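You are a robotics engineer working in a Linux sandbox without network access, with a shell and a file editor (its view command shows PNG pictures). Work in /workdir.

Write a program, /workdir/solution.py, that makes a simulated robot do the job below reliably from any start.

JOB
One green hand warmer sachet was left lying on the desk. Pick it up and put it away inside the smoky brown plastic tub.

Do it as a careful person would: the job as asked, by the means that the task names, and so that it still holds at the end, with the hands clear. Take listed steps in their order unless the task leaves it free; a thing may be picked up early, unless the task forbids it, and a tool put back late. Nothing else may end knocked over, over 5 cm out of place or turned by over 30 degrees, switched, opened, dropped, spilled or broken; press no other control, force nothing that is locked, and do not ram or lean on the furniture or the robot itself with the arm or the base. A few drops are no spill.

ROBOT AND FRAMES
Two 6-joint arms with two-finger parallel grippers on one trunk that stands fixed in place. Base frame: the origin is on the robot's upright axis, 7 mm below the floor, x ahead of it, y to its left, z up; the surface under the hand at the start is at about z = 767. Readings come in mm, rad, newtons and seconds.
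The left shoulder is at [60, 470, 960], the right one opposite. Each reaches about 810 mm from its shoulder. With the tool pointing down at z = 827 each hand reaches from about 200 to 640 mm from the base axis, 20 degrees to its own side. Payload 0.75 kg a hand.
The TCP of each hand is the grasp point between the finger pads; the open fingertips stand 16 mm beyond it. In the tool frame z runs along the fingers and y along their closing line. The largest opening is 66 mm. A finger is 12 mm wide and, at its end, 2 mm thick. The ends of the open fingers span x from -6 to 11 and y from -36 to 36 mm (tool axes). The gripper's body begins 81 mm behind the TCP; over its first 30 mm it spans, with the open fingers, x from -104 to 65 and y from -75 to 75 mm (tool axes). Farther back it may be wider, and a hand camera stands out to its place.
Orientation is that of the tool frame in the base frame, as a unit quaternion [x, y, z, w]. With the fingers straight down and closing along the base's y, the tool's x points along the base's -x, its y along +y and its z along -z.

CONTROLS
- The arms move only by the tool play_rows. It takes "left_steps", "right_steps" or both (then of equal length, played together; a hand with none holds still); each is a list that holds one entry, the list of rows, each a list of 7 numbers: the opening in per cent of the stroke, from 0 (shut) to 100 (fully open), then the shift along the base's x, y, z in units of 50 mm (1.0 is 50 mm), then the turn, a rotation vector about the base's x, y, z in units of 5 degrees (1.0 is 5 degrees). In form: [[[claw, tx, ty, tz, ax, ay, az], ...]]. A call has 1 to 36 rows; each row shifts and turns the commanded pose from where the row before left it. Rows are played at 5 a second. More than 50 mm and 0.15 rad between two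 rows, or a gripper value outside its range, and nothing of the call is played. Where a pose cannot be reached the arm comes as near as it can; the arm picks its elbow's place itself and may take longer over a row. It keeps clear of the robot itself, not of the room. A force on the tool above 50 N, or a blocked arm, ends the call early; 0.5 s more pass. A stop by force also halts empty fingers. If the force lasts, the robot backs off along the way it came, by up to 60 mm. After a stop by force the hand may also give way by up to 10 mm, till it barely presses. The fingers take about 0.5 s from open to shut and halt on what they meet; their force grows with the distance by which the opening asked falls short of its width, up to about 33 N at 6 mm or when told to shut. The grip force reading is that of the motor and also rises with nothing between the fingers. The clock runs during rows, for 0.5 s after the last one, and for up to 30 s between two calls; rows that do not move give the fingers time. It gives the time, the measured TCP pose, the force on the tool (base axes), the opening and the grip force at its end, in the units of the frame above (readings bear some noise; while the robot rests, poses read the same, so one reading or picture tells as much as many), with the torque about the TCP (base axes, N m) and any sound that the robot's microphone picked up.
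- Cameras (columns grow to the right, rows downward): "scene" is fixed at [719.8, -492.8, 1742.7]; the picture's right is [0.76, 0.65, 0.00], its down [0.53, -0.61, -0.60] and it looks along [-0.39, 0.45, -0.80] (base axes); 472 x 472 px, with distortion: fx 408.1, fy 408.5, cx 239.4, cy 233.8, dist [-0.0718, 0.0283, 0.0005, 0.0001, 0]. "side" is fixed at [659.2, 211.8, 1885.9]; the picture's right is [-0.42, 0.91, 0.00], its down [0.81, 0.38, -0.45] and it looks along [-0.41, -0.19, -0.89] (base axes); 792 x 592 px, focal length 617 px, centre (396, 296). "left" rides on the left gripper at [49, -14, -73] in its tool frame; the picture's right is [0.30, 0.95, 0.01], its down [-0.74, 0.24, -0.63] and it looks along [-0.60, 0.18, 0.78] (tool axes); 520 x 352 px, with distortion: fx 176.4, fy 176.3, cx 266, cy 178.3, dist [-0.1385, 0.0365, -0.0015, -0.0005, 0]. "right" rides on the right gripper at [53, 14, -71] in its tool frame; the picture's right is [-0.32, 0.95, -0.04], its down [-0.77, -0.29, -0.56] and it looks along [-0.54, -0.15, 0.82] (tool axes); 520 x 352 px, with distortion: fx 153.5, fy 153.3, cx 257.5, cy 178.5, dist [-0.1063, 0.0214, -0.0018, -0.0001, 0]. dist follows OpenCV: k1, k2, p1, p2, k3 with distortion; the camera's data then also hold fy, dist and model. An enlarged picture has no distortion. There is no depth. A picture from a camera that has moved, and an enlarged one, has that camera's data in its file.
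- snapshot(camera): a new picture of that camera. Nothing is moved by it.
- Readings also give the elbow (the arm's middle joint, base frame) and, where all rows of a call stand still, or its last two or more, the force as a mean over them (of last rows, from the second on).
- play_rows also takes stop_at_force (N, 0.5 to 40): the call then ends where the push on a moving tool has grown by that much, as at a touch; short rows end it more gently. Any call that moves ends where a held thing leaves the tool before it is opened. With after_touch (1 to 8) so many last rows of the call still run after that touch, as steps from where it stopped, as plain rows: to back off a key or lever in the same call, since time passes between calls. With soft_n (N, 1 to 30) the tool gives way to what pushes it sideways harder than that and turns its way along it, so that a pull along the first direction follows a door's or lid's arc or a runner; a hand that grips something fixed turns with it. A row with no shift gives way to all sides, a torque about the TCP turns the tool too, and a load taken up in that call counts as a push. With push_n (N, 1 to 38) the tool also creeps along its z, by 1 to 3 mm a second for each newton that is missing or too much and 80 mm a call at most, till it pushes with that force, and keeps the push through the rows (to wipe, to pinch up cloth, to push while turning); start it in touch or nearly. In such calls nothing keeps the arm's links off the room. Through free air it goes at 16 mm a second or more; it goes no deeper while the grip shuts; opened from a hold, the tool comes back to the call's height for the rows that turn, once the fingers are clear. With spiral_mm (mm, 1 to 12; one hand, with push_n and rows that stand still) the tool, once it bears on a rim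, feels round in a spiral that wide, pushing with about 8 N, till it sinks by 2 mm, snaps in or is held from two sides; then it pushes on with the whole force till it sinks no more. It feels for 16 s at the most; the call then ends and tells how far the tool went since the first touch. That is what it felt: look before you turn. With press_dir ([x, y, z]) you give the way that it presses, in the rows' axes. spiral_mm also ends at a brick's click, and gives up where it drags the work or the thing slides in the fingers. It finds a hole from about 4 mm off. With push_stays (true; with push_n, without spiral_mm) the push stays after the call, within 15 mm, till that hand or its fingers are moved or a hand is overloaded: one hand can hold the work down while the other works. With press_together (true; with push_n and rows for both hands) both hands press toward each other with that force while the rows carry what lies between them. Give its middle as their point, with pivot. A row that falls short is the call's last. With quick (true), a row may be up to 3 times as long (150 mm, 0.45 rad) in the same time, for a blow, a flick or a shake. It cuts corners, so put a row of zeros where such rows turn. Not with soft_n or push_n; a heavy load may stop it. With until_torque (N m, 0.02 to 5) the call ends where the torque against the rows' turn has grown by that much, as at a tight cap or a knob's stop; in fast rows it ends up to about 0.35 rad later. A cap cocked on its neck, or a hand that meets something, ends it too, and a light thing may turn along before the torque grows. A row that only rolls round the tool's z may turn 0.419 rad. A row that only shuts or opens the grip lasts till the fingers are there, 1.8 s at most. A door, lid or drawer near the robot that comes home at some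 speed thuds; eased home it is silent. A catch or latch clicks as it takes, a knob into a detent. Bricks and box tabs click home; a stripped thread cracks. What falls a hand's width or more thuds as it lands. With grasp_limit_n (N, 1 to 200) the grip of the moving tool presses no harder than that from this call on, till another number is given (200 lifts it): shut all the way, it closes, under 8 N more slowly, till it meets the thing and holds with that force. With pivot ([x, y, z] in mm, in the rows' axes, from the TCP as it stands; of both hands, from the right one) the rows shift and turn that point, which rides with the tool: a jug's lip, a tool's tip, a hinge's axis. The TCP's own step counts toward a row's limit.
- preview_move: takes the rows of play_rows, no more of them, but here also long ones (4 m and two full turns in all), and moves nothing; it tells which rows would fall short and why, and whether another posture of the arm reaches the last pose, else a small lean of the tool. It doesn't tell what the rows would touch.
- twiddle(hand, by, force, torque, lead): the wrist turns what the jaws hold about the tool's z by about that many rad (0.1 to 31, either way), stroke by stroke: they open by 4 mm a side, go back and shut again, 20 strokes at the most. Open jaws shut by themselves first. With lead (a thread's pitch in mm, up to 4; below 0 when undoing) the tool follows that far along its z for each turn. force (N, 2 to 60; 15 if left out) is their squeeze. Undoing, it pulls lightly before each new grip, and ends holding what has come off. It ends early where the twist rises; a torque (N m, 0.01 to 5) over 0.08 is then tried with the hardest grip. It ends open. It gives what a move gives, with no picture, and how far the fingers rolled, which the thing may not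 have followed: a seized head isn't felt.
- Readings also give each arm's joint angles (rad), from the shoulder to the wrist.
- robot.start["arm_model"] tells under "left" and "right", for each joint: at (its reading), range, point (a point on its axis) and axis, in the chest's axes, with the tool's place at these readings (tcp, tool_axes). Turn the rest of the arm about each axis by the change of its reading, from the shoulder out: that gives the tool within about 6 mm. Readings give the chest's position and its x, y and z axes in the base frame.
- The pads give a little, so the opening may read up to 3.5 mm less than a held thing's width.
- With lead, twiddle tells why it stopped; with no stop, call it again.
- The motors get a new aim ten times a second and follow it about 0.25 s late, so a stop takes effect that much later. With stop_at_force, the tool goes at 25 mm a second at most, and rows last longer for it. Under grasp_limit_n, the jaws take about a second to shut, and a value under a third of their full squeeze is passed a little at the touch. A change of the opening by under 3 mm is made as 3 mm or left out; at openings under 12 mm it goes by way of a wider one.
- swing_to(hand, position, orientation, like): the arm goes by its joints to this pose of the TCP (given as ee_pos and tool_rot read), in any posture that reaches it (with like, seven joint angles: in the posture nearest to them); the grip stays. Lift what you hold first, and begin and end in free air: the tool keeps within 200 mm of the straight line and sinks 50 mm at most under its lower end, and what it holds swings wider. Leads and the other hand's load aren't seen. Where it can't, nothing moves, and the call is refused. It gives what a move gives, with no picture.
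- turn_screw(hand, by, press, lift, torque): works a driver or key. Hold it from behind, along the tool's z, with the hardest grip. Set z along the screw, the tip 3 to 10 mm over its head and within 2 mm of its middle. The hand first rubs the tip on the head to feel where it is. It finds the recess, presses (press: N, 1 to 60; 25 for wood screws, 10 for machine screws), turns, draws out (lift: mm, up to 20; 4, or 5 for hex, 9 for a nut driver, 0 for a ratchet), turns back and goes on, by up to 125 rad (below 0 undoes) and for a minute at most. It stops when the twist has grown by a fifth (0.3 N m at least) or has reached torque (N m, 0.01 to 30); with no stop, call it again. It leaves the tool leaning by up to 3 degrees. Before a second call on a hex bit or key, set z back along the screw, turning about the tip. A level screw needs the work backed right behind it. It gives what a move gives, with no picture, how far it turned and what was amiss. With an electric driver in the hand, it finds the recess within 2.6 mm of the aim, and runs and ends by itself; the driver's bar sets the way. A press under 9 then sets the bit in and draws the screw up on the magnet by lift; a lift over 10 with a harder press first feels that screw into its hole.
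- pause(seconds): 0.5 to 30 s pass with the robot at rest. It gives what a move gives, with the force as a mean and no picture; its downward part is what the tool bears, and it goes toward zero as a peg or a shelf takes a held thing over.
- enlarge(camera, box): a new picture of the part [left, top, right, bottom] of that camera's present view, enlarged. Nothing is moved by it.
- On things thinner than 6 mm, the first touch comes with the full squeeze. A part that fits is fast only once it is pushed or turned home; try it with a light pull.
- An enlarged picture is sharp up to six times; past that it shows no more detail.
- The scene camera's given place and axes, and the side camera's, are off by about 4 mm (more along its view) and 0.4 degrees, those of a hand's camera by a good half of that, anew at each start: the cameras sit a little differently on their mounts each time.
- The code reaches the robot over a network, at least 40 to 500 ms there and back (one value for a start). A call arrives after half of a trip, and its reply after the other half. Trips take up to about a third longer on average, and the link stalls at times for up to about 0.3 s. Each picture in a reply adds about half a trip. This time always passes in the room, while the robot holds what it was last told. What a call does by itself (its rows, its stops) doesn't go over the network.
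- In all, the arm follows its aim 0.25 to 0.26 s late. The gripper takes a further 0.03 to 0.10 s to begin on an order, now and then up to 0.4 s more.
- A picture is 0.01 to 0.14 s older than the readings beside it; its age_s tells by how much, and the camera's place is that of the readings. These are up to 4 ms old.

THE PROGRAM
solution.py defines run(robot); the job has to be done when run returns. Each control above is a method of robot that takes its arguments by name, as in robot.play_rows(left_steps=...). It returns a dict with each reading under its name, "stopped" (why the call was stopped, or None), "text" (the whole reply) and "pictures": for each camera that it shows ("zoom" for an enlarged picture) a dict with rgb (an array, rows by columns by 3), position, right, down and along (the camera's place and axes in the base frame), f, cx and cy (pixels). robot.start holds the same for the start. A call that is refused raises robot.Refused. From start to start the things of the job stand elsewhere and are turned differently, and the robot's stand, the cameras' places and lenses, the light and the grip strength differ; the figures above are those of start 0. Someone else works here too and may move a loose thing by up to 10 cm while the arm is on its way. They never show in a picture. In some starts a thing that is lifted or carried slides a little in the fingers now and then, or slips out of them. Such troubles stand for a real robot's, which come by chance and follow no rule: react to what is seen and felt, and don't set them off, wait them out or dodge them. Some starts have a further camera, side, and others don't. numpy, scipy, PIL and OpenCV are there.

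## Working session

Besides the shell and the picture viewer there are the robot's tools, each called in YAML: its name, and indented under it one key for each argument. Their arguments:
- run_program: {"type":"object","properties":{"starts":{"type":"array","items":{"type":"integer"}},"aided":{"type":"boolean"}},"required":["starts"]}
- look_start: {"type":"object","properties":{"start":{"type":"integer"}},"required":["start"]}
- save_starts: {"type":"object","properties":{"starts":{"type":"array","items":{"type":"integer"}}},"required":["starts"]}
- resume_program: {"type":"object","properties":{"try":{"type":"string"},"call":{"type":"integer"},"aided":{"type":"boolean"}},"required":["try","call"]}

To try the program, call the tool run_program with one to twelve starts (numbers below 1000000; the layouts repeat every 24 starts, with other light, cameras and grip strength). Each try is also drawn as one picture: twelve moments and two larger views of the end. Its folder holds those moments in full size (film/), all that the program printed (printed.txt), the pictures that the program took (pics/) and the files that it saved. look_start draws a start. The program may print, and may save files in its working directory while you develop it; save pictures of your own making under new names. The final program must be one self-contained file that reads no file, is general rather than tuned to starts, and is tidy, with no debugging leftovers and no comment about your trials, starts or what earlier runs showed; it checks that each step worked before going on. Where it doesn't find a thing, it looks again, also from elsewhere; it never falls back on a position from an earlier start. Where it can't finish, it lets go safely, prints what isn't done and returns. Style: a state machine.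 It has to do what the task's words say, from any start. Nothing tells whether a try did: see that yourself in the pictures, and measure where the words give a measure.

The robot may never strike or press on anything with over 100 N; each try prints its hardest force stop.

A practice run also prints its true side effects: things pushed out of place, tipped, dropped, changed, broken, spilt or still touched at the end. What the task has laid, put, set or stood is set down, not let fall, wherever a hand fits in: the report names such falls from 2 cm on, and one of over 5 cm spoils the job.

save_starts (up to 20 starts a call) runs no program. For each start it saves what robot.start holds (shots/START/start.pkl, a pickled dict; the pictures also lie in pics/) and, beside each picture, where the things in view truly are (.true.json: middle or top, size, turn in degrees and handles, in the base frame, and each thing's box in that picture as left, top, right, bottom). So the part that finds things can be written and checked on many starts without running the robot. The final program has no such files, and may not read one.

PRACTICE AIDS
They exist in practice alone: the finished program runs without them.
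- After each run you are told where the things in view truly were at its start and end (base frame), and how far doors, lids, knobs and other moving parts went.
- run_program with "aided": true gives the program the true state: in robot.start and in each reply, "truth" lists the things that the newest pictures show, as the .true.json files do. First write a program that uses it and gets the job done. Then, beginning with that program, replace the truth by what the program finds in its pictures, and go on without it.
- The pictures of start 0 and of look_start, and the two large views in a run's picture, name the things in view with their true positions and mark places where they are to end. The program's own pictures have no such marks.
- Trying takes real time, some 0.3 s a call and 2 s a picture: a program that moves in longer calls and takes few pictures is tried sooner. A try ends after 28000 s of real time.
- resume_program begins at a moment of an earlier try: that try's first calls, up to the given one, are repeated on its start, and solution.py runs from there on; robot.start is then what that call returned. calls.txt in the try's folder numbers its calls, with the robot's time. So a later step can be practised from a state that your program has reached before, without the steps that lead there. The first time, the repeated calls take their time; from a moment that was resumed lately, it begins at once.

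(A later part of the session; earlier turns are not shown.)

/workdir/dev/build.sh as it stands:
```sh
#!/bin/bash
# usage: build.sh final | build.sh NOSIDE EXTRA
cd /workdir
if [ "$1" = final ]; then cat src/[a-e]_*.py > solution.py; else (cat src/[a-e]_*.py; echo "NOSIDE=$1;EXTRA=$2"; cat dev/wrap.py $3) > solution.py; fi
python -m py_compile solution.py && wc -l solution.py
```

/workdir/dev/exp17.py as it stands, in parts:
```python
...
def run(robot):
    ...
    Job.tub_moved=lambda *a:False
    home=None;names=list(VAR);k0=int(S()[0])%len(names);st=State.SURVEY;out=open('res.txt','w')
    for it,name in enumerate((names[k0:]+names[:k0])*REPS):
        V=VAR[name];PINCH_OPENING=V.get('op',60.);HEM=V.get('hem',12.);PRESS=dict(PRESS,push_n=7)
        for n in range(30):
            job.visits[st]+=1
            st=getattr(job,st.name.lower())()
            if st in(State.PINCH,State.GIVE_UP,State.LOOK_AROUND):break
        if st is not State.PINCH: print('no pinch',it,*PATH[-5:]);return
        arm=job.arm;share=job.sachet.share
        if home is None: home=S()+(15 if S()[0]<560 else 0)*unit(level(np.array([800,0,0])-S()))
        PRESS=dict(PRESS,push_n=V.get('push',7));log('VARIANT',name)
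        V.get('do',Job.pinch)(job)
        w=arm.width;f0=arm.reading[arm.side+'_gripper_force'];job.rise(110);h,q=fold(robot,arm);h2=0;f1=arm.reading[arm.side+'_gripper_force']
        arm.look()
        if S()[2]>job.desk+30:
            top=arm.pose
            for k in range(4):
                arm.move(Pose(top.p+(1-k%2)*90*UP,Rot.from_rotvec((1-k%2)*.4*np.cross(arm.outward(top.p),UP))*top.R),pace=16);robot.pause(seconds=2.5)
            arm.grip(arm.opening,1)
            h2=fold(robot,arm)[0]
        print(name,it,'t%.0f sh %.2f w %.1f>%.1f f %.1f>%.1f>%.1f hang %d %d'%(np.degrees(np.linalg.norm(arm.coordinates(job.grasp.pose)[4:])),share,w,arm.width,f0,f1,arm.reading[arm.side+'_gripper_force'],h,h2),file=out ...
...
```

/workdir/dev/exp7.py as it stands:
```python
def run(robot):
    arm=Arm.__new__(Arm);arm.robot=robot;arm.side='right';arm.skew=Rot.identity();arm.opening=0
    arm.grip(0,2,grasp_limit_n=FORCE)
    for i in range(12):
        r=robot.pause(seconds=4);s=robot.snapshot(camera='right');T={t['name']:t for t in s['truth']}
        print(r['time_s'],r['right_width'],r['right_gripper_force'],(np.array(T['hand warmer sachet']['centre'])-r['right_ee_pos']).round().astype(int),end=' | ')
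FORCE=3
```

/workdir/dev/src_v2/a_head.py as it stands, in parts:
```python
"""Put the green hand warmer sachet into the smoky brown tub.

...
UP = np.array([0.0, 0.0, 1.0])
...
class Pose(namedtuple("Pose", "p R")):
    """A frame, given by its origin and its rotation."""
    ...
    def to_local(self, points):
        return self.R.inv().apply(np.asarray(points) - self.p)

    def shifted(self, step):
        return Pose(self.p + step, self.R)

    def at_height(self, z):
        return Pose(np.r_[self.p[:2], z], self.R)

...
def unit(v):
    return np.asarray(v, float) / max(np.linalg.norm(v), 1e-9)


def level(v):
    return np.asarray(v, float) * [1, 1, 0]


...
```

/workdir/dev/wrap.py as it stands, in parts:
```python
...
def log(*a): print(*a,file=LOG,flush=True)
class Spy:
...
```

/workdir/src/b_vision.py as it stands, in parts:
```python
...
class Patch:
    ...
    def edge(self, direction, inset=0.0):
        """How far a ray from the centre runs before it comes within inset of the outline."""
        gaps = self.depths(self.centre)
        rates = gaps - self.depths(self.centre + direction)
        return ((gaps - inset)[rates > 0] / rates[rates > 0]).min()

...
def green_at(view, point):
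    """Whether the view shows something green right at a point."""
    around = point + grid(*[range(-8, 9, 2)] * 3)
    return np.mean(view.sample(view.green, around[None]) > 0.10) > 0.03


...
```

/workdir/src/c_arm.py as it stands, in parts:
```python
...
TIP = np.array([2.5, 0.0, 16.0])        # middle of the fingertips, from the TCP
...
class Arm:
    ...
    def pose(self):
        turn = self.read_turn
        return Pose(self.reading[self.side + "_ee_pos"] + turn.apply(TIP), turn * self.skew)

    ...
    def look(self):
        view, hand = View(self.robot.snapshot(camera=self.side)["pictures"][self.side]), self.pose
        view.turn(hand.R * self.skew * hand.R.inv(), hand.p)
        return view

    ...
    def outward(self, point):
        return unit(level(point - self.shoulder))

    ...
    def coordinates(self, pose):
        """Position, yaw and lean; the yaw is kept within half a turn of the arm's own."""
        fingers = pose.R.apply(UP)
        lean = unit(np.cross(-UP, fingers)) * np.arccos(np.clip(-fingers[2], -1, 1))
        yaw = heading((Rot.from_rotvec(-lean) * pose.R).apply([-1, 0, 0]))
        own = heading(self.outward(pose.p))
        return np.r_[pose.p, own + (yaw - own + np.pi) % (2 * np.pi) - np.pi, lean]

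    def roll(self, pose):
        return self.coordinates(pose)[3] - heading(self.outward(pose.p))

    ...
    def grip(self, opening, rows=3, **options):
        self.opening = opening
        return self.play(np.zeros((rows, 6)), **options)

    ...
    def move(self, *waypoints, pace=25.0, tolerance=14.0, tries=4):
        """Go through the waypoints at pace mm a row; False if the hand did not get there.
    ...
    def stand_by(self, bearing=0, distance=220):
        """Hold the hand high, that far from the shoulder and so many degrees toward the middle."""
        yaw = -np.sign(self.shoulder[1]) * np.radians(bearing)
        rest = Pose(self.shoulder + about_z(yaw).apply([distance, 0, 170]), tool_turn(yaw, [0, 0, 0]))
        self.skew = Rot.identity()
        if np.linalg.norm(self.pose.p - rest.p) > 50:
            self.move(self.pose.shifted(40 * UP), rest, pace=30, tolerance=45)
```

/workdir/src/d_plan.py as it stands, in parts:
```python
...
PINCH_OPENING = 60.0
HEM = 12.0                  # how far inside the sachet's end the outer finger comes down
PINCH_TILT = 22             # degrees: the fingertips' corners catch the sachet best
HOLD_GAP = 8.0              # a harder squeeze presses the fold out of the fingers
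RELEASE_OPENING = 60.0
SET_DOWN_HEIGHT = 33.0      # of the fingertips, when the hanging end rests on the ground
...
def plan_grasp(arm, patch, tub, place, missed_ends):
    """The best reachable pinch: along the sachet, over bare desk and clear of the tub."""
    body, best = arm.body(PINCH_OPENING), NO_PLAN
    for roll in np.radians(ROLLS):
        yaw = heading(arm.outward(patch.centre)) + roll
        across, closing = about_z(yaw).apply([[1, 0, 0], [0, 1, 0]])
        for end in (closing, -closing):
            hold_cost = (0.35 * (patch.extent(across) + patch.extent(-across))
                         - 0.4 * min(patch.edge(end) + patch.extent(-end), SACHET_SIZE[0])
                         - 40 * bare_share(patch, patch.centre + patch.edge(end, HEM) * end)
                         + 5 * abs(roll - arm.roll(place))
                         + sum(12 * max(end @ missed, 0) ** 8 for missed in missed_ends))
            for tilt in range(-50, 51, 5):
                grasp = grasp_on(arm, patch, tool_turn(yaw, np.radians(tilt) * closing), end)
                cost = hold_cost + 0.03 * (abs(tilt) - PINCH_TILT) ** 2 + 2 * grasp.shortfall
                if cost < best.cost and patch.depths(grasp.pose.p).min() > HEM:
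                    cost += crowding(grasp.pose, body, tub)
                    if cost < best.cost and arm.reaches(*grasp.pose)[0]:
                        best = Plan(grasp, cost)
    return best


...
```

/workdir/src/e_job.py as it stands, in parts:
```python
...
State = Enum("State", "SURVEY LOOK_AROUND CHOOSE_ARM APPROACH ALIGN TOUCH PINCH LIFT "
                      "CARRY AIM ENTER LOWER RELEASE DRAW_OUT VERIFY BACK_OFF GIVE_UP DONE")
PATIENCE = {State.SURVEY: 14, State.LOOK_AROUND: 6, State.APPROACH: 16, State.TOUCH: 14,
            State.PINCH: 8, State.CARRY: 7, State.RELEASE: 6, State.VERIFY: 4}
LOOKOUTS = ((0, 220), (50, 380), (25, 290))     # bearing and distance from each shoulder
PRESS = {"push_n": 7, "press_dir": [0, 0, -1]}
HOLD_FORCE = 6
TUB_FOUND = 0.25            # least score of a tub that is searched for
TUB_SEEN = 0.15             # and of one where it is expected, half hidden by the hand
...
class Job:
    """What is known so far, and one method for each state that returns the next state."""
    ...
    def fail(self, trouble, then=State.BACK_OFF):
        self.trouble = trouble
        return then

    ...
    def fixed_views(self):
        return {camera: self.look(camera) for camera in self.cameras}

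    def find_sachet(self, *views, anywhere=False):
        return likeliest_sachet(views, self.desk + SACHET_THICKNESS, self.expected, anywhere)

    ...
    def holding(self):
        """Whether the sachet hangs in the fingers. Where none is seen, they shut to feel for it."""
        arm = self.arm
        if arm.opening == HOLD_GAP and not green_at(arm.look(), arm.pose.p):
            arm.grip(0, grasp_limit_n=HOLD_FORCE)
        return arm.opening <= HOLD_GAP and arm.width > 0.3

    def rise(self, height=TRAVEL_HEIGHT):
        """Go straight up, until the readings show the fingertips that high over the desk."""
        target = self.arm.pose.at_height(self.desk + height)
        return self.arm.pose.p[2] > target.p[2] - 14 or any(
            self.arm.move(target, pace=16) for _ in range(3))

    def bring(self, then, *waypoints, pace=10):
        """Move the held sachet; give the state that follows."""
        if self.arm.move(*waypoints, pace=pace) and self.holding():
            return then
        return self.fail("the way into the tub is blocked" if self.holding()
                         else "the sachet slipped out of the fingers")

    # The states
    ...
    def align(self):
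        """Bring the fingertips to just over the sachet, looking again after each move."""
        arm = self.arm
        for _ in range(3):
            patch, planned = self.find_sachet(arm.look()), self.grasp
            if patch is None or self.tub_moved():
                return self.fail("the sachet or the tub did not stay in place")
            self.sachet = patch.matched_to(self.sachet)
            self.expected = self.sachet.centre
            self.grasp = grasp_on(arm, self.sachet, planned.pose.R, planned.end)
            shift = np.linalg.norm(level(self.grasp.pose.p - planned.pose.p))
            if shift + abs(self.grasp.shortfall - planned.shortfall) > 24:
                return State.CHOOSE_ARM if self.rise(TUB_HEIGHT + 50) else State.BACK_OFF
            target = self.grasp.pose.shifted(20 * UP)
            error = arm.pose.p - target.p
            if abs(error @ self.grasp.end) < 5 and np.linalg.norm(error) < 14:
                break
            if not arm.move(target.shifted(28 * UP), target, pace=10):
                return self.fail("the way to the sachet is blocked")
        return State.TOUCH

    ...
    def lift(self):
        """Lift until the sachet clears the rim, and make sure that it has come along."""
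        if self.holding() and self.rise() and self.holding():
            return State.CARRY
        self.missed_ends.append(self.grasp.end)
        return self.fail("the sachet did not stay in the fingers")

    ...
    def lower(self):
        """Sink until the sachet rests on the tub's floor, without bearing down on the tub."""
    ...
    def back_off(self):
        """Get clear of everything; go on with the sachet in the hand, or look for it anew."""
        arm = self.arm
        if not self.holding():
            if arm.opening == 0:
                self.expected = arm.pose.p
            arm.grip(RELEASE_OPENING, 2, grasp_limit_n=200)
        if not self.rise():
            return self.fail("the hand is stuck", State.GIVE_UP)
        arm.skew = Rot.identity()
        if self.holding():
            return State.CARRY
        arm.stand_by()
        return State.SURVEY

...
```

```bash
cd /workdir; cat > dev/exp18.py <<'E'
import json,random
def run(robot):
    global PINCH_OPENING,HEM,PRESS,PINCH_TILT
    robot=Spy(robot);job=Job(robot);T=lambda:robot.T['hand warmer sachet'];S=lambda:np.array(T()['centre'],float)
    Job.tub_moved=lambda *a:False
    hang=lambda:round(float(np.linalg.norm(job.arm.pose.to_local(S())+TIP)),1)
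    rnd=random.Random(str(robot.start['right_ee_pos'])+str(SEED));home=None;st=State.SURVEY;out=open('res.json','w')
    for it in range(N):
        V={k:rnd.choice(v) for k,v in FAC.items()};PINCH_OPENING=V.get('op',60.);HEM=V.get('hem',12.);PINCH_TILT=V.get('tilt',10);PRESS=dict(PRESS,push_n=7)
        for n in range(12):
            job.visits[st]+=1
            st=getattr(job,st.name.lower())()
            if st in(State.PINCH,State.GIVE_UP,State.LOOK_AROUND):break
        if st is not State.PINCH: print('no pinch',it,*PATH[-5:]);break
        arm=job.arm;F=lambda:arm.reading[arm.side+'_gripper_force']
        V.update(it=it,share=round(job.sachet.share,2),t=round(np.degrees(np.linalg.norm(arm.coordinates(job.grasp.pose)[4:]))),off=round(float((arm.pose.p-S())@job.grasp.end),1),len=round(float(job.sachet.edge(job.grasp.end))),sgn=round(float(arm.pose.R.apply([0,1,0])@job.grasp.end)),roll=round(np.degrees(arm.roll(arm.pose))))
        if home is None: home=S()+(25 if S()[0]<560 else 0)*unit(level(np.array([800,0,0])-S()))
        PRESS=dict(PRESS,push_n=V.get('push',7));log('VARIANT',V)
        if V.get('push',7)!=7: arm.grip(PINCH_OPENING,4,**PRESS)
        c0=[arm.pose.to_local(T()['corners']).round().tolist()]
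        DO[V.get('do','cur')](job);c0.append(arm.pose.to_local(T()['corners']).round().tolist())
        V.update(w0=arm.width,f0=F());job.rise(100);V.update(h=hang(),w=arm.width,f=F(),held=bool(S()[2]>job.desk+30));c0.append(arm.pose.to_local(T()['corners']).round().tolist());V['c']=c0
        arm.look()
        if V['held']:
            top=arm.pose
            for k in range(SHAKES):
                arm.move(Pose(top.p+(1-k%2)*30*UP,Rot.from_rotvec((1-k%2)*.4*np.cross(arm.outward(top.p),UP))*top.R),pace=16);robot.pause(seconds=4)
            arm.grip(arm.opening,1);V.update(h2=hang(),w2=arm.width,f2=F())
            g=arm.pose.shifted(level(home-S())+15*job.grasp.end)
            if V['h2']<75: arm.move(g.shifted(-55*job.grasp.end).at_height(job.desk+75),g.at_height(job.desk+14),pace=12,tolerance=8,tries=2)
        print(json.dumps(V),file=out,flush=True)
        for o in(20,40,60): arm.grip(o,1,grasp_limit_n=200)
        job.rise(110)
        job.expected=S();job.sachet=job.find_sachet(arm.look());st=State.APPROACH
        if not job.sachet or job.sachet.share<0.7 or S()[2]>job.desk+30: break
    job.rise();job.arm.stand_by();job.fixed_views()
def gap(g,lim):
    def f(job):
        job.arm.grip(12,2,grasp_limit_n=200,**PRESS);job.arm.grip(g,3,grasp_limit_n=lim,**PRESS)
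    return f
DO=dict(cur=Job.pinch,g2=gap(2,200),g8=gap(8,200))
E
cat > dev/v3.py <<'E'
FAC=dict(push=[7,14,21],hem=[5,12,19],op=[60,66],tilt=[0,20,35],do=['cur','g2']);N=8;SEED=0;SHAKES=2
E
dev/build.sh 0 0 "dev/exp18.py dev/v3.py"
cat > dev/fa.py <<'E'
import sys,glob,json,numpy as np
R=[dict(json.loads(l),s=f.split('start')[1][:3]) for g in sys.argv[2:] for f in sorted(glob.glob(g+'/res.json')) for l in open(f)]
print(len(R))
for k in sys.argv[1].split(','):
    key=(lambda r:r[k]) if k in R[0] else (lambda r:eval(k,{},dict(r)))
    for v in sorted({key(r) for r in R}):
        u=[r for r in R if key(r)==v];h=[r for r in u if r['held']];o=[r for r in h if r['h2']<75]
        if o: print(k,v,'n',len(u),'miss',len(u)-len(h),'lost',len(h)-len(o),'h',np.percentile([r['h'] for r in h],[10,50,90]).round(),'mean %.1f'%np.mean([r['h'] for r in h]),'>32:',sum(r['h']>32 for r in h),'creep %.1f'%np.mean([abs(r['h2']-r['h']) for r in o]),'f',np.percentile([r['f2'] for r in o],[10,50,90]).round(1))
E
```

```text
1080 solution.py
```

run_program:
  starts: [384,386,387,388,390,394,395,396,397,399,402,407]
  aided: true

```text
start 384: the program ran to its end; ended at 133 s after 88 calls; force stops 0; side effects: none; picture: runs/047_start384/film.png
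truly, at the start (base frame, mm): hand warmer sachet middle [446.0, -417.0, 771.0], turned 78.0 degrees; smoky brown tub middle [368.0, -215.0, 828.0], turned -160.0 degrees; mug middle [633.0, -405.0, 815.0], turned 175.0 degrees
truly, at the end (base frame, mm): hand warmer sachet middle [455.0, -392.0, 778.0]; smoky brown tub middle [368.0, -215.0, 828.0], turned -160.0 degrees
truly, parts that move: side unit top drawer slides from 0 (shut) to 360 (open) mm: 0 at the start, 0 to 0 on the way, 0 at the end; desk fan speed dial turns from 0 (shut) to 120 (open) degrees: 0 at the start, 0 to 0 on the way, 0 at the end; side unit middle drawer slides from 0 (shut) to 360 (open) mm: 27.5 at the start, 27.5 to 27.5 on the way, 27.5 at the end; desk fan vanes turns from 0 (shut) to 180 (open) degrees: 0 at the start, 0 to 0 on the way, 0 at the end; desk lamp switch slides from 0 (shut) to 2 (open) mm: -0 at the start, -0 to -0 on the way, -0 at the end

start 386: the program ran to its end; ended at 374 s after 231 calls; force stops 0; side effects: none; picture: runs/047_start386/film.png
truly, at the start (base frame, mm): hand warmer sachet middle [637.0, -190.0, 758.0], turned -11.0 degrees; smoky brown tub middle [397.0, 112.0, 816.0], turned -138.0 degrees
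truly, at the end (base frame, mm): hand warmer sachet middle [642.0, -196.0, 761.0]; smoky brown tub middle [397.0, 112.0, 816.0], turned -138.0 degrees
truly, parts that move: side unit top drawer slides from 0 (shut) to 360 (open) mm: 0 at the start, 0 to 0 on the way, 0 at the end; desk fan speed dial turns from 0 (shut) to 120 (open) degrees: 0 at the start, 0 to 0 on the way, 0 at the end; desk fan vanes turns from 0 (shut) to 180 (open) degrees: 0 at the start, 0 to 0 on the way, 0 at the end; side unit middle drawer slides from 0 (shut) to 360 (open) mm: 36 at the start, 36 to 36 on the way, 36 at the end
no pinch 6 ali tou ali tou ali

start 387: the program ran to its end; ended at 175 s after 85 calls; force stops 0; side effects: warmer was dropped, not set down; hand warmer sachet was let fall 17 cm into its place; picture: runs/047_start387/film.png
truly, at the start (base frame, mm): hand warmer sachet middle [489.0, -124.0, 761.0], turned 141.0 degrees; smoky brown tub middle [353.0, 34.0, 819.0], turned 139.0 degrees
truly, at the end (base frame, mm): hand warmer sachet middle [525.0, -125.0, 763.0]; smoky brown tub middle [353.0, 34.0, 819.0], turned 139.0 degrees
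truly, parts that move: side unit top drawer slides from 0 (shut) to 360 (open) mm: 0 at the start, 0 to 0 on the way, 0 at the end; desk fan speed dial turns from 0 (shut) to 120 (open) degrees: 0 at the start, 0 to 0 on the way, 0 at the end; side unit middle drawer slides from 0 (shut) to 360 (open) mm: 0 at the start, 0 to 0 on the way, 0 at the end; desk fan vanes turns from 0 (shut) to 180 (open) degrees: 0 at the start, 0 to 0 on the way, 0 at the end

start 388: the program ran to its end; ended at 178 s after 79 calls; force stops 0; side effects: none; picture: runs/047_start388/film.png
truly, at the start (base frame, mm): hand warmer sachet middle [603.0, -202.0, 760.0], turned 97.0 degrees; smoky brown tub middle [432.0, -48.0, 818.0], turned -36.0 degrees
truly, at the end (base frame, mm): hand warmer sachet middle [662.0, -247.0, 764.0]; smoky brown tub middle [432.0, -48.0, 818.0], turned -36.0 degrees
truly, parts that move: side unit top drawer slides from 0 (shut) to 360 (open) mm: 0 at the start, 0 to 0 on the way, 0 at the end; desk fan speed dial turns from 0 (shut) to 120 (open) degrees: 0 at the start, 0 to 0 on the way, 0 at the end; desk fan vanes turns from 0 (shut) to 180 (open) degrees: 0 at the start, 0 to 0 on the way, 0 at the end; kitchen scale tare button slides from 0 (shut) to 2 (open) mm: -0 at the start, -0 to -0 on the way, -0 at the end

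start 390: the program ran to its end; ended at 363 s after 204 calls; force stops 0; side effects: hand warmer sachet was let fall 3 cm into its place; picture: runs/047_start390/film.png
truly, at the start (base frame, mm): hand warmer sachet middle [580.0, -242.0, 771.0], turned 160.0 degrees; smoky brown tub middle [467.0, -32.0, 828.0], turned 36.0 degrees
truly, at the end (base frame, mm): hand warmer sachet middle [622.0, -221.0, 791.0]; smoky brown tub middle [467.0, -32.0, 828.0], turned 36.0 degrees
truly, parts that move: side unit top drawer slides from 0 (shut) to 360 (open) mm: 0 at the start, 0 to 0 on the way, 0 at the end; desk fan speed dial turns from 0 (shut) to 120 (open) degrees: 0 at the start, 0 to 0 on the way, 0 at the end; desk fan vanes turns from 0 (shut) to 180 (open) degrees: 0 at the start, 0 to 0 on the way, 0 at the end

start 394: the program ran to its end; ended at 113 s after 62 calls; force stops 0; side effects: none; picture: runs/047_start394/film.png
truly, at the start (base frame, mm): hand warmer sachet middle [520.0, -122.0, 758.0], turned -169.0 degrees; smoky brown tub middle [446.0, 72.0, 816.0], turned -139.0 degrees
truly, at the end (base frame, mm): hand warmer sachet middle [531.0, -116.0, 765.0]; smoky brown tub middle [446.0, 72.0, 816.0], turned -139.0 degrees
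truly, parts that move: side unit top drawer slides from 0 (shut) to 360 (open) mm: 0 at the start, 0 to 0 on the way, 0 at the end; side unit middle drawer slides from 0 (shut) to 360 (open) mm: 0 at the start, 0 to 0 on the way, 0 at the end; desk fan speed dial turns from 0 (shut) to 120 (open) degrees: 0 at the start, 0 to 0 on the way, 0 at the end

start 395: the program ran to its end; ended at 111 s after 61 calls; force stops 0; side effects: none; picture: runs/047_start395/film.png
truly, at the start (base frame, mm): hand warmer sachet middle [496.0, -67.0, 767.0], turned -53.0 degrees; smoky brown tub middle [415.0, 89.0, 825.0], turned 32.0 degrees
truly, at the end (base frame, mm): hand warmer sachet middle [532.0, -59.0, 769.0]; smoky brown tub middle [415.0, 89.0, 825.0], turned 32.0 degrees
truly, parts that move: side unit top drawer slides from 0 (shut) to 360 (open) mm: 0 at the start, 0 to 0 on the way, 0 at the end; side unit middle drawer slides from 0 (shut) to 360 (open) mm: 0 at the start, 0 to 0 on the way, 0 at the end; desk fan speed dial turns from 0 (shut) to 120 (open) degrees: 0 at the start, 0 to 0 on the way, 0 at the end

start 396: the program ran to its end; ended at 95 s after 61 calls; force stops 0; side effects: none; picture: runs/047_start396/film.png
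truly, at the start (base frame, mm): hand warmer sachet middle [400.0, -529.0, 759.0], turned 139.0 degrees; smoky brown tub middle [336.0, -221.0, 817.0], turned 23.0 degrees; lid middle [688.0, -363.0, 966.0], turned -87.0 degrees; mug middle [532.0, -391.0, 803.0], turned -159.0 degrees; desk fan vanes middle [730.0, -630.0, 1021.0], turned to 0.0 degrees (shut 0.0, open 180.0)
truly, at the end (base frame, mm): hand warmer sachet middle [453.0, -436.0, 777.0]; smoky brown tub middle [336.0, -221.0, 817.0], turned 23.0 degrees
truly, parts that move: desk fan vanes turns from 0 (shut) to 180 (open) degrees: 0 at the start, 0 to 0 on the way, 0 at the end; desk fan speed dial turns from 0 (shut) to 120 (open) degrees: 0 at the start, 0 to 0 on the way, 0 at the end; side unit top drawer slides from 0 (shut) to 360 (open) mm: 43.3 at the start, 43.3 to 43.3 on the way, 43.3 at the end; desk lamp switch slides from 0 (shut) to 2 (open) mm: -0 at the start, -0 to -0 on the way, -0 at the end

start 397: the program ran to its end; ended at 107 s after 67 calls; force stops 0; side effects: none; picture: runs/047_start397/film.png
truly, at the start (base frame, mm): hand warmer sachet middle [551.0, -186.0, 755.0], turned -103.0 degrees; smoky brown tub middle [386.0, 13.0, 813.0], turned 136.0 degrees
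truly, at the end (base frame, mm): hand warmer sachet middle [593.0, -223.0, 758.0]; smoky brown tub middle [386.0, 13.0, 813.0], turned 136.0 degrees
truly, parts that move: side unit top drawer slides from 0 (shut) to 360 (open) mm: 0 at the start, 0 to 0 on the way, 0 at the end; desk fan speed dial turns from 0 (shut) to 120 (open) degrees: 0 at the start, 0 to 0 on the way, 0 at the end; side unit middle drawer slides from 0 (shut) to 360 (open) mm: 0 at the start, 0 to 0 on the way, 0 at the end; kitchen scale tare button slides from 0 (shut) to 2 (open) mm: -0 at the start, -0 to -0 on the way, -0 at the end; desk fan vanes turns from 0 (shut) to 180 (open) degrees: 0 at the start, 0 to 0 on the way, 0 at the end

start 399: the program ran to its end; ended at 123 s after 69 calls; force stops 0; side effects: none; picture: runs/047_start399/film.png
truly, at the start (base frame, mm): hand warmer sachet middle [559.0, -177.0, 773.0], turned 160.0 degrees; smoky brown tub middle [424.0, -4.0, 830.0], turned 140.0 degrees
truly, at the end (base frame, mm): hand warmer sachet middle [564.0, -179.0, 778.0]; smoky brown tub middle [424.0, -4.0, 830.0], turned 140.0 degrees
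truly, parts that move: side unit top drawer slides from 0 (shut) to 360 (open) mm: 0 at the start, 0 to 0 on the way, 0 at the end; desk fan speed dial turns from 0 (shut) to 120 (open) degrees: 0 at the start, 0 to 0 on the way, 0 at the end; side unit middle drawer slides from 0 (shut) to 360 (open) mm: 54.7 at the start, 54.7 to 54.7 on the way, 54.7 at the end; kitchen scale tare button slides from 0 (shut) to 2 (open) mm: -0 at the start, -0 to -0 on the way, -0 at the end

start 402: the program ran to its end; ended at 186 s after 109 calls; force stops 0; side effects: none; picture: runs/047_start402/film.png
truly, at the start (base frame, mm): hand warmer sachet middle [489.0, -120.0, 755.0], turned -37.0 degrees; smoky brown tub middle [406.0, 71.0, 813.0], turned -121.0 degrees
truly, at the end (base frame, mm): hand warmer sachet middle [554.0, -9.0, 758.0]; smoky brown tub middle [406.0, 71.0, 813.0], turned -121.0 degrees
truly, parts that move: side unit top drawer slides from 0 (shut) to 360 (open) mm: 55 at the start, 55 to 55 on the way, 55 at the end; side unit middle drawer slides from 0 (shut) to 360 (open) mm: 61.4 at the start, 61.4 to 61.4 on the way, 61.4 at the end; desk fan speed dial turns from 0 (shut) to 120 (open) degrees: 0 at the start, 0 to 0 on the way, 0 at the end; desk lamp switch slides from 0 (shut) to 2 (open) mm: -0 at the start, -0 to -0 on the way, -0 at the end; desk fan vanes turns from 0 (shut) to 180 (open) degrees: 0 at the start, 0 to 0 on the way, 0 at the end

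start 407: the program ran to its end; ended at 116 s after 65 calls; force stops 0; side effects: warmer is still touched; picture: runs/047_start407/film.png
truly, at the start (base frame, mm): hand warmer sachet middle [599.0, -51.0, 763.0], turned 132.0 degrees; smoky brown tub middle [401.0, 91.0, 821.0], turned 51.0 degrees; lid middle [723.0, 208.0, 970.0], turned -61.0 degrees
truly, at the end (base frame, mm): hand warmer sachet middle [284.0, -456.0, 1155.0]; smoky brown tub middle [401.0, 91.0, 821.0], turned 51.0 degrees
truly, parts that move: side unit top drawer slides from 0 (shut) to 360 (open) mm: 0 at the start, 0 to 0 on the way, 0 at the end; desk fan speed dial turns from 0 (shut) to 120 (open) degrees: 0 at the start, 0 to 0 on the way, 0 at the end; desk fan vanes turns from 0 (shut) to 180 (open) degrees: 0 at the start, 0 to 0 on the way, 0 at the end; side unit middle drawer slides from 0 (shut) to 360 (open) mm: 0 at the start, 0 to 0 on the way, 0 at the end
```

```bash
cd /workdir; python dev/fa.py push,hem,op,t//13,do,sgn 'runs/047*'
```

```text
36
push 7 n 12 miss 3 lost 0 h [16. 25. 35.] mean 25.9 >32: 2 creep 2.4 f [2.3 5.1 9.2]
push 14 n 11 miss 1 lost 1 h [18. 23. 34.] mean 25.4 >32: 2 creep 1.1 f [3.2 5.  7.5]
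push 21 n 13 miss 1 lost 0 h [21. 26. 34.] mean 27.2 >32: 2 creep 1.9 f [2.6 4.  6.1]
hem 5 n 14 miss 1 lost 0 h [19. 26. 42.] mean 27.7 >32: 3 creep 2.5 f [2.4 3.3 5.8]
hem 12 n 12 miss 3 lost 0 h [18. 23. 33.] mean 25.1 >32: 2 creep 0.9 f [3.5 5.  6.3]
hem 19 n 10 miss 1 lost 1 h [18. 25. 31.] mean 25.3 >32: 1 creep 1.8 f [ 2.   5.4 14.4]
op 60 n 21 miss 5 lost 0 h [19. 26. 33.] mean 26.3 >32: 3 creep 2.1 f [2.3 4.8 6.6]
op 66 n 15 miss 0 lost 1 h [18. 24. 39.] mean 26.1 >32: 3 creep 1.5 f [2.7 4.2 6.9]
t//13 0 n 6 miss 0 lost 1 h [18. 20. 34.] mean 23.8 >32: 1 creep 1.7 f [2.7 3.6 6.4]
t//13 1 n 15 miss 3 lost 0 h [20. 25. 28.] mean 24.6 >32: 1 creep 2.1 f [2.2 3.6 6. ]
t//13 2 n 14 miss 2 lost 0 h [19. 29. 42.] mean 29.5 >32: 4 creep 1.4 f [ 2.8  5.  12.5]
t//13 3 n 1 miss 0 lost 0 h [20. 20. 20.] mean 20.5 >32: 0 creep 4.1 f [7.2 7.2 7.2]
do cur n 20 miss 3 lost 0 h [18. 24. 33.] mean 24.8 >32: 3 creep 1.6 f [4.  5.9 9.6]
do g2 n 16 miss 2 lost 1 h [19. 27. 41.] mean 28.0 >32: 3 creep 2.2 f [2.2 2.8 4.5]
sgn -1 n 23 miss 4 lost 1 h [18. 25. 36.] mean 26.2 >32: 5 creep 1.8 f [2.5 4.6 6.4]
sgn 1 n 13 miss 1 lost 0 h [20. 25. 31.] mean 26.2 >32: 1 creep 1.9 f [2.3 4.2 7.1]
```

```bash
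cd /workdir; python - <<'E'
import glob,json,numpy as np
for f in sorted(glob.glob('runs/047*/res.json')):
    for l in open(f):
        r=json.loads(l);c=np.array(r['c'],int)
        print(f[14:17],r['it'],'p%d h%d o%d t%d'%(r['push'],r['hem'],r['op'],r['t']),r['do'],'off%d/%d'%(r['off'],r['len']),'w%.0f>%.0f'%(r['w0'],r['w']),'H%d>%d'%(r['h'],r.get('h2',0)),'y',*c[1][:,1],'z',*c[1][:,2],'| z',*(c[2][:,2] if r['held'] else []))
E
```

```text
384 0 p7 h19 o66 t20 g2 off5/57 w2>2 H28>27 y -51 -43 20 28 z -12 17 15 -10 | z 27 54 26 4
384 1 p7 h12 o60 t20 cur off6/53 w6>0 H102>0 y 23 -32 -20 50 z -40 -31 7 -8 | z
384 2 p14 h5 o60 t35 g2 off15/52 w4>2 H30>30 y -1 -49 -12 28 z -30 -13 26 20 | z 19 59 12 -25
386 0 p21 h19 o60 t20 g2 off16/60 w5>2 H26>34 y -18 48 50 -36 z 5 19 -18 -10 | z 17 55 2 -11
386 1 p21 h5 o60 t35 g2 off35/58 w3>3 H26>30 y -4 59 58 8 z 6 22 -27 -48 | z 17 59 2 2
386 2 p21 h12 o66 t35 cur off0/48 w2>2 H31>29 y -21 22 11 -24 z 38 24 -20 -11 | z 57 31 -21 10
386 3 p21 h5 o66 t15 cur off8/46 w2>10 H21>18 y -24 33 31 -6 z 10 10 -12 -22 | z 39 26 -19 -10
386 4 p21 h12 o66 t10 cur off11/55 w4>3 H18>18 y -7 50 33 -11 z 9 13 -13 -10 | z 13 43 28 -25
386 5 p21 h5 o66 t25 g2 off7/50 w3>3 H26>26 y -21 23 11 -32 z 25 12 -29 -13 | z 56 18 -27 21
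387 0 p14 h5 o66 t25 g2 off18/63 w3>2 H18>18 y 46 -15 -17 53 z -29 -20 14 6 | z -17 17 51 15
387 1 p14 h19 o66 t10 g2 off1/52 w3>3 H18>119 y -36 42 13 -29 z -20 -4 -6 0 | z -19 15 32 5
387 2 p7 h19 o60 t35 cur off-1/46 w2>1 H13>15 y -14 -37 -2 15 z -41 29 33 -35 | z -41 29 4 -27
388 0 p21 h5 o66 t20 g2 off12/54 w4>3 H24>23 y -48 -31 26 -1 z -5 21 -5 -61 | z 24 47 11 -63
388 1 p14 h12 o66 t35 cur off13/55 w3>2 H32>33 y 43 44 -10 -26 z 21 -27 -22 24 | z 70 20 -5 40
390 0 p21 h19 o60 t20 g2 off10/60 w2>2 H25>24 y -34 53 29 -20 z 10 12 -23 -24 | z 39 54 9 -6
390 1 p7 h5 o60 t15 g2 off19/53 w2>2 H32>36 y -33 55 42 -19 z 11 9 -13 -13 | z 35 47 37 25
390 2 p14 h12 o60 t20 cur off7/55 w6>2 H22>22 y -21 37 33 -23 z 12 7 -23 -19 | z 33 47 18 4
390 3 p21 h12 o66 t10 cur off10/55 w7>2 H23>23 y -25 40 35 -18 z 7 13 -12 -18 | z 31 46 24 8
390 4 p7 h19 o60 t30 cur off4/55 w2>2 H25>25 y -21 51 25 -25 z 23 13 -24 -18 | z 40 54 14 0
390 5 p14 h19 o60 t20 cur off9/57 w3>2 H24>23 y -21 50 24 -25 z 15 12 -20 -16 | z 36 51 18 5
390 6 p21 h5 o60 t20 g2 off20/56 w3>1 H93>0 y -40 44 40 -15 z 8 17 -17 -24 | z
394 0 p7 h19 o60 t10 g2 off13/56 w3>2 H21>20 y -30 35 16 -22 z 6 8 -14 -17 | z 35 32 -2 -1
394 1 p7 h5 o60 t35 g2 off22/63 w4>2 H48>44 y 21 26 -69 -46 z -24 26 11 -32 | z 20 66 41 21
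395 0 p21 h5 o60 t35 cur off22/58 w3>2 H23>25 y 17 4 -53 -49 z -19 24 19 -31 | z -15 35 57 6
395 1 p7 h5 o66 t10 cur off17/55 w5>2 H16>22 y 55 27 -30 -2 z -6 6 7 -12 | z -29 -12 21 -2
396 0 p14 h19 o66 t35 cur off5/49 w2>2 H42>42 y 32 -20 -37 66 z -23 -10 33 20 | z 6 1 69 40
397 0 p14 h5 o66 t20 cur off24/55 w3>8 H26>29 y -54 -66 11 6 z -21 13 12 -23 | z 52 13 -23 33
397 1 p7 h19 o60 t20 cur off0/53 w7>0 H116>0 y -43 -56 32 22 z -24 9 1 -26 | z
399 0 p21 h5 o66 t0 g2 off22/59 w3>2 H44>45 y -4 56 77 -18 z -3 5 0 2 | z 12 73 69 13
399 1 p14 h12 o66 t25 g2 off0/42 w3>2 H19>21 y 10 -17 11 33 z -22 18 15 -21 | z -3 22 12 -19
402 0 p21 h12 o60 t30 cur off40/68 w2>2 H33>33 y 84 71 -9 0 z -19 26 -4 -41 | z 41 82 2 -38
402 1 p7 h12 o60 t35 cur off14/56 w14>0 H109>0 y 76 30 -26 1 z 0 36 -27 -46 | z
402 2 p14 h12 o60 t35 g2 off8/48 w1>1 H105>0 y 75 4 -46 22 z 20 42 -20 -46 | z
402 3 p7 h5 o60 t40 cur off17/49 w5>2 H20>24 y -59 -34 27 -1 z 19 18 -24 -45 | z -21 39 33 -27
407 0 p7 h12 o60 t35 cur off4/59 w9>6 H26>26 y 8 53 -4 -46 z 34 11 -33 2 | z 43 53 -27 -22
407 1 p14 h12 o60 t30 cur off-4/41 w5>3 H18>19 y -31 10 48 2 z -19 41 7 -33 | z 52 29 -31 -45
```

```bash
cd /workdir; cat > dev/ed.py <<'E'
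def sub(p,*pairs):
    s=open(p).read()
    for a,b in pairs:
        assert s.count(a)==1,(p,a,s.count(a))
        s=s.replace(a,b)
    open(p,'w').write(s)
E
python - <<'E'
import sys; sys.path.insert(0,'dev')
from ed import sub
sub('src/d_plan.py',('0.03 * (abs(tilt)','0.02 * (abs(tilt)'),('PINCH_TILT = 22 ','PINCH_TILT = 15 '),('HOLD_GAP = 8.0              # a harder squeeze presses the fold out of the fingers\n',''))
sub('src/e_job.py',('HOLD_FORCE = 6\n','HOLD_GAP = 8.0              # between the fingers, which the springy fold fills\nHOLD_FORCE = 6              # N, for a fold too thin for that\n'),
('State.VERIFY: 4}','State.VERIFY: 6}'),
('''        if arm.opening == HOLD_GAP and not green_at(arm.look(), arm.pose.p):
            arm.grip(0, grasp_limit_n=HOLD_FORCE)
        return arm.opening <= HOLD_GAP and arm.width > 0.3
''','''        if arm.opening > HOLD_GAP:
            return False
        if green_at(arm.look(), arm.pose.p):
            return True
        arm.grip(0, 6, grasp_limit_n=HOLD_FORCE)
        return arm.width > 0.3
'''),
('''        if self.arm.move(*waypoints, pace=pace) and self.holding():
            return then
        return self.fail("the way into the tub is blocked" if self.holding()
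                         else "the sachet slipped out of the fingers")
''','''        self.expected = (self.arm.pose.p + waypoints[-1].p) / 2
        if not self.arm.move(*waypoints, pace=pace):
            return self.fail("the way into the tub is blocked")
        return then if self.holding() else self.fail("the sachet slipped out of the fingers")
'''),
('''        for _ in range(3):
            width = arm.width
            arm.grip(0, 3, grasp_limit_n=HOLD_FORCE, **PRESS)
            if arm.width < 5 or width - arm.width < 0.5:
                break
        return State.LIFT
''','''        if self.visits[State.PINCH] <= 2:
            arm.grip(HOLD_GAP, 3, **PRESS)
            return State.LIFT
        for _ in range(3):
            width = arm.width
            arm.grip(0, 3, grasp_limit_n=HOLD_FORCE, **PRESS)
            if arm.width < 5 or width - arm.width < 0.5:
                break
        return State.LIFT
'''),
('if self.holding() and self.rise() and self.holding():','if self.rise() and self.holding():'),
('''            if arm.opening == 0:
                self.expected = arm.pose.p
''',''))
E
dev/build.sh 0 0
```

```text
1042 solution.py
```

run_program:
  starts: [408,409,410,411,412,413,414,415,416,417,418,419]
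  aided: true

```text
start 408: the program ran to its end; ended at 168 s after 136 calls; force stops 0; side effects: none; picture: runs/048_start408/film.png
truly, at the start (base frame, mm): hand warmer sachet middle [446.0, -417.0, 771.0], turned 78.0 degrees; smoky brown tub middle [368.0, -215.0, 828.0], turned -160.0 degrees
truly, at the end (base frame, mm): hand warmer sachet middle [388.0, -209.0, 777.0]; smoky brown tub middle [368.0, -215.0, 828.0], turned -160.0 degrees
truly, parts that move: side unit top drawer slides from 0 (shut) to 360 (open) mm: 0 at the start, 0 to 0 on the way, 0 at the end; desk fan speed dial turns from 0 (shut) to 120 (open) degrees: 0 at the start, 0 to 0 on the way, 0 at the end; desk fan vanes turns from 0 (shut) to 180 (open) degrees: 0 at the start, 0 to 0 on the way, 0 at the end; side unit middle drawer slides from 0 (shut) to 360 (open) mm: 27.5 at the start, 27.5 to 27.5 on the way, 27.5 at the end
Done: the sachet lies in the tub.
sur cho R app ali cho R app ali tou pin lif car aim ent low 30 rel dra 0.09 ver ! sur cho R app ali tou pin lif ! bac sur cho R app ali tou pin lif car aim ent low 30 rel dra 0.09 ver

start 409: the program ran to its end; ended at 84 s after 53 calls; force stops 0; side effects: hand warmer sachet was let fall 3 cm into its place; picture: runs/048_start409/film.png
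truly, at the start (base frame, mm): hand warmer sachet middle [606.0, -99.0, 767.0], turned 31.0 degrees; smoky brown tub middle [495.0, 87.0, 824.0], turned 33.0 degrees
truly, at the end (base frame, mm): hand warmer sachet middle [480.0, 74.0, 775.0]; smoky brown tub middle [495.0, 87.0, 824.0], turned 33.0 degrees
truly, parts that move: side unit top drawer slides from 0 (shut) to 360 (open) mm: 64.1 at the start, 64.1 to 64.1 on the way, 64.1 at the end; ink pad lid turns from 0 (shut) to 115 (open) degrees: -0 at the start, -0 to -0 on the way, -0 at the end; desk fan speed dial turns from 0 (shut) to 120 (open) degrees: 0 at the start, 0 to 0 on the way, 0 at the end
Done: the sachet lies in the tub.
sur cho R app ali tou pin lif car aim ent low 55 rel dra 0.02 ver

start 410: the program ran to its end; ended at 69 s after 56 calls; force stops 0; side effects: none; picture: runs/048_start410/film.png
truly, at the start (base frame, mm): hand warmer sachet middle [637.0, -190.0, 758.0], turned -11.0 degrees; smoky brown tub middle [397.0, 112.0, 816.0], turned -138.0 degrees
truly, at the end (base frame, mm): hand warmer sachet middle [414.0, 142.0, 765.0]; smoky brown tub middle [397.0, 112.0, 816.0], turned -138.0 degrees
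truly, parts that move: side unit top drawer slides from 0 (shut) to 360 (open) mm: 0 at the start, 0 to 0 on the way, 0 at the end; desk fan speed dial turns from 0 (shut) to 120 (open) degrees: 0 at the start, 0 to 0 on the way, 0 at the end; desk fan vanes turns from 0 (shut) to 180 (open) degrees: 0 at the start, 0 to 0 on the way, 0 at the end; side unit middle drawer slides from 0 (shut) to 360 (open) mm: 36 at the start, 36 to 36 on the way, 36 at the end; desk lamp switch slides from 0 (shut) to 2 (open) mm: -0 at the start, -0 to -0 on the way, -0 at the end
Done: the sachet lies in the tub.
sur cho R app ali tou pin lif car aim ent low 33 rel dra 0.04 ver

start 411: the program ran to its end; ended at 69 s after 52 calls; force stops 0; side effects: hand warmer sachet was let fall 2 cm into its place; picture: runs/048_start411/film.png
truly, at the start (base frame, mm): hand warmer sachet middle [489.0, -124.0, 761.0], turned 141.0 degrees; smoky brown tub middle [353.0, 34.0, 819.0], turned 139.0 degrees
truly, at the end (base frame, mm): hand warmer sachet middle [360.0, 25.0, 769.0]; smoky brown tub middle [353.0, 34.0, 819.0], turned 139.0 degrees
truly, parts that move: side unit top drawer slides from 0 (shut) to 360 (open) mm: 0 at the start, 0 to 0 on the way, 0 at the end; desk fan speed dial turns from 0 (shut) to 120 (open) degrees: 0 at the start, 0 to 0 on the way, 0 at the end; side unit middle drawer slides from 0 (shut) to 360 (open) mm: 0 at the start, 0 to 0 on the way, 0 at the end
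Done: the sachet lies in the tub.
sur cho R app ali tou pin lif car aim ent low 41 rel dra 0.00 ver

start 412: the program ran to its end; ended at 79 s after 63 calls; force stops 0; side effects: none; picture: runs/048_start412/film.png
truly, at the start (base frame, mm): hand warmer sachet middle [603.0, -202.0, 760.0], turned 97.0 degrees; smoky brown tub middle [432.0, -48.0, 818.0], turned -36.0 degrees
truly, at the end (base frame, mm): hand warmer sachet middle [401.0, -34.0, 778.0]; smoky brown tub middle [429.0, -55.0, 818.0], turned -33.0 degrees
truly, parts that move: side unit top drawer slides from 0 (shut) to 360 (open) mm: 0 at the start, 0 to 0 on the way, 0 at the end; desk fan speed dial turns from 0 (shut) to 120 (open) degrees: 0 at the start, 0 to 0 on the way, 0 at the end; side unit middle drawer slides from 0 (shut) to 360 (open) mm: 0 at the start, 0 to 0 on the way, 0 at the end; desk fan vanes turns from 0 (shut) to 180 (open) degrees: 0 at the start, 0 to 0 on the way, 0 at the end; kitchen scale tare button slides from 0 (shut) to 2 (open) mm: -0 at the start, -0 to -0 on the way, -0 at the end
Done: the sachet lies in the tub.
sur cho R app ali cho R app ali tou pin lif car aim ent low 35 rel dra 0.05 ver

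start 413: the program ran to its end; ended at 86 s after 54 calls; force stops 0; side effects: none; picture: runs/048_start413/film.png
truly, at the start (base frame, mm): hand warmer sachet middle [615.0, -165.0, 772.0], turned -166.0 degrees; smoky brown tub middle [418.0, -29.0, 830.0], turned -134.0 degrees
truly, at the end (base frame, mm): hand warmer sachet middle [400.0, -34.0, 781.0]; smoky brown tub middle [401.0, -27.0, 830.0], turned -132.0 degrees
truly, parts that move: side unit top drawer slides from 0 (shut) to 360 (open) mm: 0 at the start, 0 to 0 on the way, 0 at the end; desk fan speed dial turns from 0 (shut) to 120 (open) degrees: 0 at the start, 0 to 0 on the way, 0 at the end; desk fan vanes turns from 0 (shut) to 180 (open) degrees: 0 at the start, 0 to 0 on the way, 0 at the end; side unit middle drawer slides from 0 (shut) to 360 (open) mm: 0 at the start, 0 to 0 on the way, 0 at the end; desk lamp switch slides from 0 (shut) to 2 (open) mm: -0 at the start, -0 to -0 on the way, -0 at the end
Done: the sachet lies in the tub.
sur cho R app ali tou pin lif car aim ent low 28 rel dra 0.02 ver

start 414: the program ran to its end; ended at 83 s after 52 calls; force stops 0; side effects: none; picture: runs/048_start414/film.png
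truly, at the start (base frame, mm): hand warmer sachet middle [580.0, -242.0, 771.0], turned 160.0 degrees; smoky brown tub middle [467.0, -32.0, 828.0], turned 36.0 degrees
truly, at the end (base frame, mm): hand warmer sachet middle [463.0, -35.0, 777.0]; smoky brown tub middle [467.0, -32.0, 828.0], turned 36.0 degrees
truly, parts that move: side unit top drawer slides from 0 (shut) to 360 (open) mm: 0 at the start, 0 to 0 on the way, 0 at the end; desk fan speed dial turns from 0 (shut) to 120 (open) degrees: 0 at the start, 0 to 0 on the way, 0 at the end; desk fan vanes turns from 0 (shut) to 180 (open) degrees: 0 at the start, 0 to 0 on the way, 0 at the end; desk lamp switch slides from 0 (shut) to 2 (open) mm: -0 at the start, -0 to -0 on the way, -0 at the end
Done: the sachet lies in the tub.
sur cho R app ali tou pin lif car aim ent low 32 rel dra 0.02 ver

start 415: the program ran to its end; ended at 132 s after 95 calls; force stops 0; side effects: warmer was dropped, not set down; hand warmer sachet was let fall 7 cm into its place; picture: runs/048_start415/film.png
truly, at the start (base frame, mm): hand warmer sachet middle [542.0, -62.0, 762.0], turned -27.0 degrees; smoky brown tub middle [351.0, 49.0, 820.0], turned 135.0 degrees
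truly, at the end (base frame, mm): hand warmer sachet middle [334.0, 69.0, 768.0]; smoky brown tub middle [351.0, 49.0, 820.0], turned 135.0 degrees
truly, parts that move: side unit top drawer slides from 0 (shut) to 360 (open) mm: 0 at the start, 0 to 0 on the way, 0 at the end; desk fan speed dial turns from 0 (shut) to 120 (open) degrees: 0 at the start, 0 to 0 on the way, 0 at the end; side unit middle drawer slides from 0 (shut) to 360 (open) mm: 58.6 at the start, 58.6 to 58.6 on the way, 58.6 at the end; desk fan vanes turns from 0 (shut) to 180 (open) degrees: 0 at the start, 0 to 0 on the way, 0 at the end
Done: the sachet lies in the tub.
sur cho R app ali tou pin lif car ! bac sur cho R app ali tou pin lif car aim ent low 35 rel dra 0.53 ! rel dra 0.05 ver

start 416: the program ran to its end; ended at 85 s after 65 calls; force stops 0; side effects: none; picture: runs/048_start416/film.png
truly, at the start (base frame, mm): hand warmer sachet middle [569.0, -98.0, 757.0], turned 134.0 degrees; smoky brown tub middle [445.0, 32.0, 815.0], turned 29.0 degrees
truly, at the end (base frame, mm): hand warmer sachet middle [463.0, 54.0, 773.0]; smoky brown tub middle [445.0, 32.0, 815.0], turned 29.0 degrees
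truly, parts that move: side unit top drawer slides from 0 (shut) to 360 (open) mm: 0 at the start, 0 to 0 on the way, 0 at the end; desk fan speed dial turns from 0 (shut) to 120 (open) degrees: 0 at the start, 0 to 0 on the way, 0 at the end; side unit middle drawer slides from 0 (shut) to 360 (open) mm: 0 at the start, 0 to 0 on the way, 0 at the end; desk fan vanes turns from 0 (shut) to 180 (open) degrees: 0 at the start, 0 to 0 on the way, 0 at the end; desk lamp switch slides from 0 (shut) to 2 (open) mm: -0 at the start, -0 to -0 on the way, -0 at the end
Done: the sachet lies in the tub.
sur cho R app ali cho R app ali tou pin lif car aim ent low 23 rel dra 0.09 ver

start 417: the program ran to its end; ended at 69 s after 56 calls; force stops 0; side effects: none; picture: runs/048_start417/film.png
truly, at the start (base frame, mm): hand warmer sachet middle [579.0, -36.0, 761.0], turned -98.0 degrees; smoky brown tub middle [401.0, 149.0, 819.0], turned -141.0 degrees; desk lamp middle [657.0, 377.0, 985.0], turned -42.0 degrees
truly, at the end (base frame, mm): hand warmer sachet middle [401.0, 157.0, 770.0]; smoky brown tub middle [432.0, 168.0, 819.0], turned -141.0 degrees
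truly, parts that move: side unit top drawer slides from 0 (shut) to 360 (open) mm: 44 at the start, 44 to 44 on the way, 44 at the end; ink pad lid turns from 0 (shut) to 115 (open) degrees: -0 at the start, -0 to -0 on the way, -0 at the end; desk fan speed dial turns from 0 (shut) to 120 (open) degrees: 0 at the start, 0 to 0 on the way, 0 at the end; side unit middle drawer slides from 0 (shut) to 360 (open) mm: 29.8 at the start, 29.8 to 29.8 on the way, 29.8 at the end; desk fan vanes turns from 0 (shut) to 180 (open) degrees: 0 at the start, 0 to 0 on the way, 0 at the end; desk lamp switch slides from 0 (shut) to 2 (open) mm: -0 at the start, -0 to -0 on the way, -0 at the end
Done: the sachet lies in the tub.
sur cho L app ali tou pin lif car aim ent low 34 rel dra 0.01 ver

start 418: the program ran to its end; ended at 95 s after 57 calls; force stops 0; side effects: none; picture: runs/048_start418/film.png
truly, at the start (base frame, mm): hand warmer sachet middle [520.0, -122.0, 758.0], turned -169.0 degrees; smoky brown tub middle [446.0, 72.0, 816.0], turned -139.0 degrees
truly, at the end (base frame, mm): hand warmer sachet middle [459.0, 91.0, 765.0]; smoky brown tub middle [446.0, 72.0, 816.0], turned -139.0 degrees
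truly, parts that move: side unit top drawer slides from 0 (shut) to 360 (open) mm: 0 at the start, 0 to 0 on the way, 0 at the end; side unit middle drawer slides from 0 (shut) to 360 (open) mm: 0 at the start, 0 to 0 on the way, 0 at the end; desk fan speed dial turns from 0 (shut) to 120 (open) degrees: 0 at the start, 0 to 0 on the way, 0 at the end; desk fan vanes turns from 0 (shut) to 180 (open) degrees: 0 at the start, 0 to 0 on the way, 0 at the end; desk lamp switch slides from 0 (shut) to 2 (open) mm: -0 at the start, -0 to -0 on the way, -0 at the end
Done: the sachet lies in the tub.
sur cho R app ali cho R app ali tou pin lif car aim ent low 39 rel dra 0.01 ver

start 419: the program ran to its end; ended at 81 s after 63 calls; force stops 0; side effects: none; picture: runs/048_start419/film.png
truly, at the start (base frame, mm): hand warmer sachet middle [496.0, -67.0, 767.0], turned -53.0 degrees; smoky brown tub middle [415.0, 89.0, 825.0], turned 32.0 degrees
truly, at the end (base frame, mm): hand warmer sachet middle [444.0, 104.0, 774.0]; smoky brown tub middle [415.0, 89.0, 825.0], turned 32.0 degrees
truly, parts that move: side unit top drawer slides from 0 (shut) to 360 (open) mm: 0 at the start, 0 to 0 on the way, 0 at the end; desk lamp switch slides from 0 (shut) to 2 (open) mm: -0 at the start, -0 to -0 on the way, -0 at the end
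Done: the sachet lies in the tub.
sur cho R app ali cho R app ali tou pin lif car aim ent low 34 rel dra 0.00 ver
```

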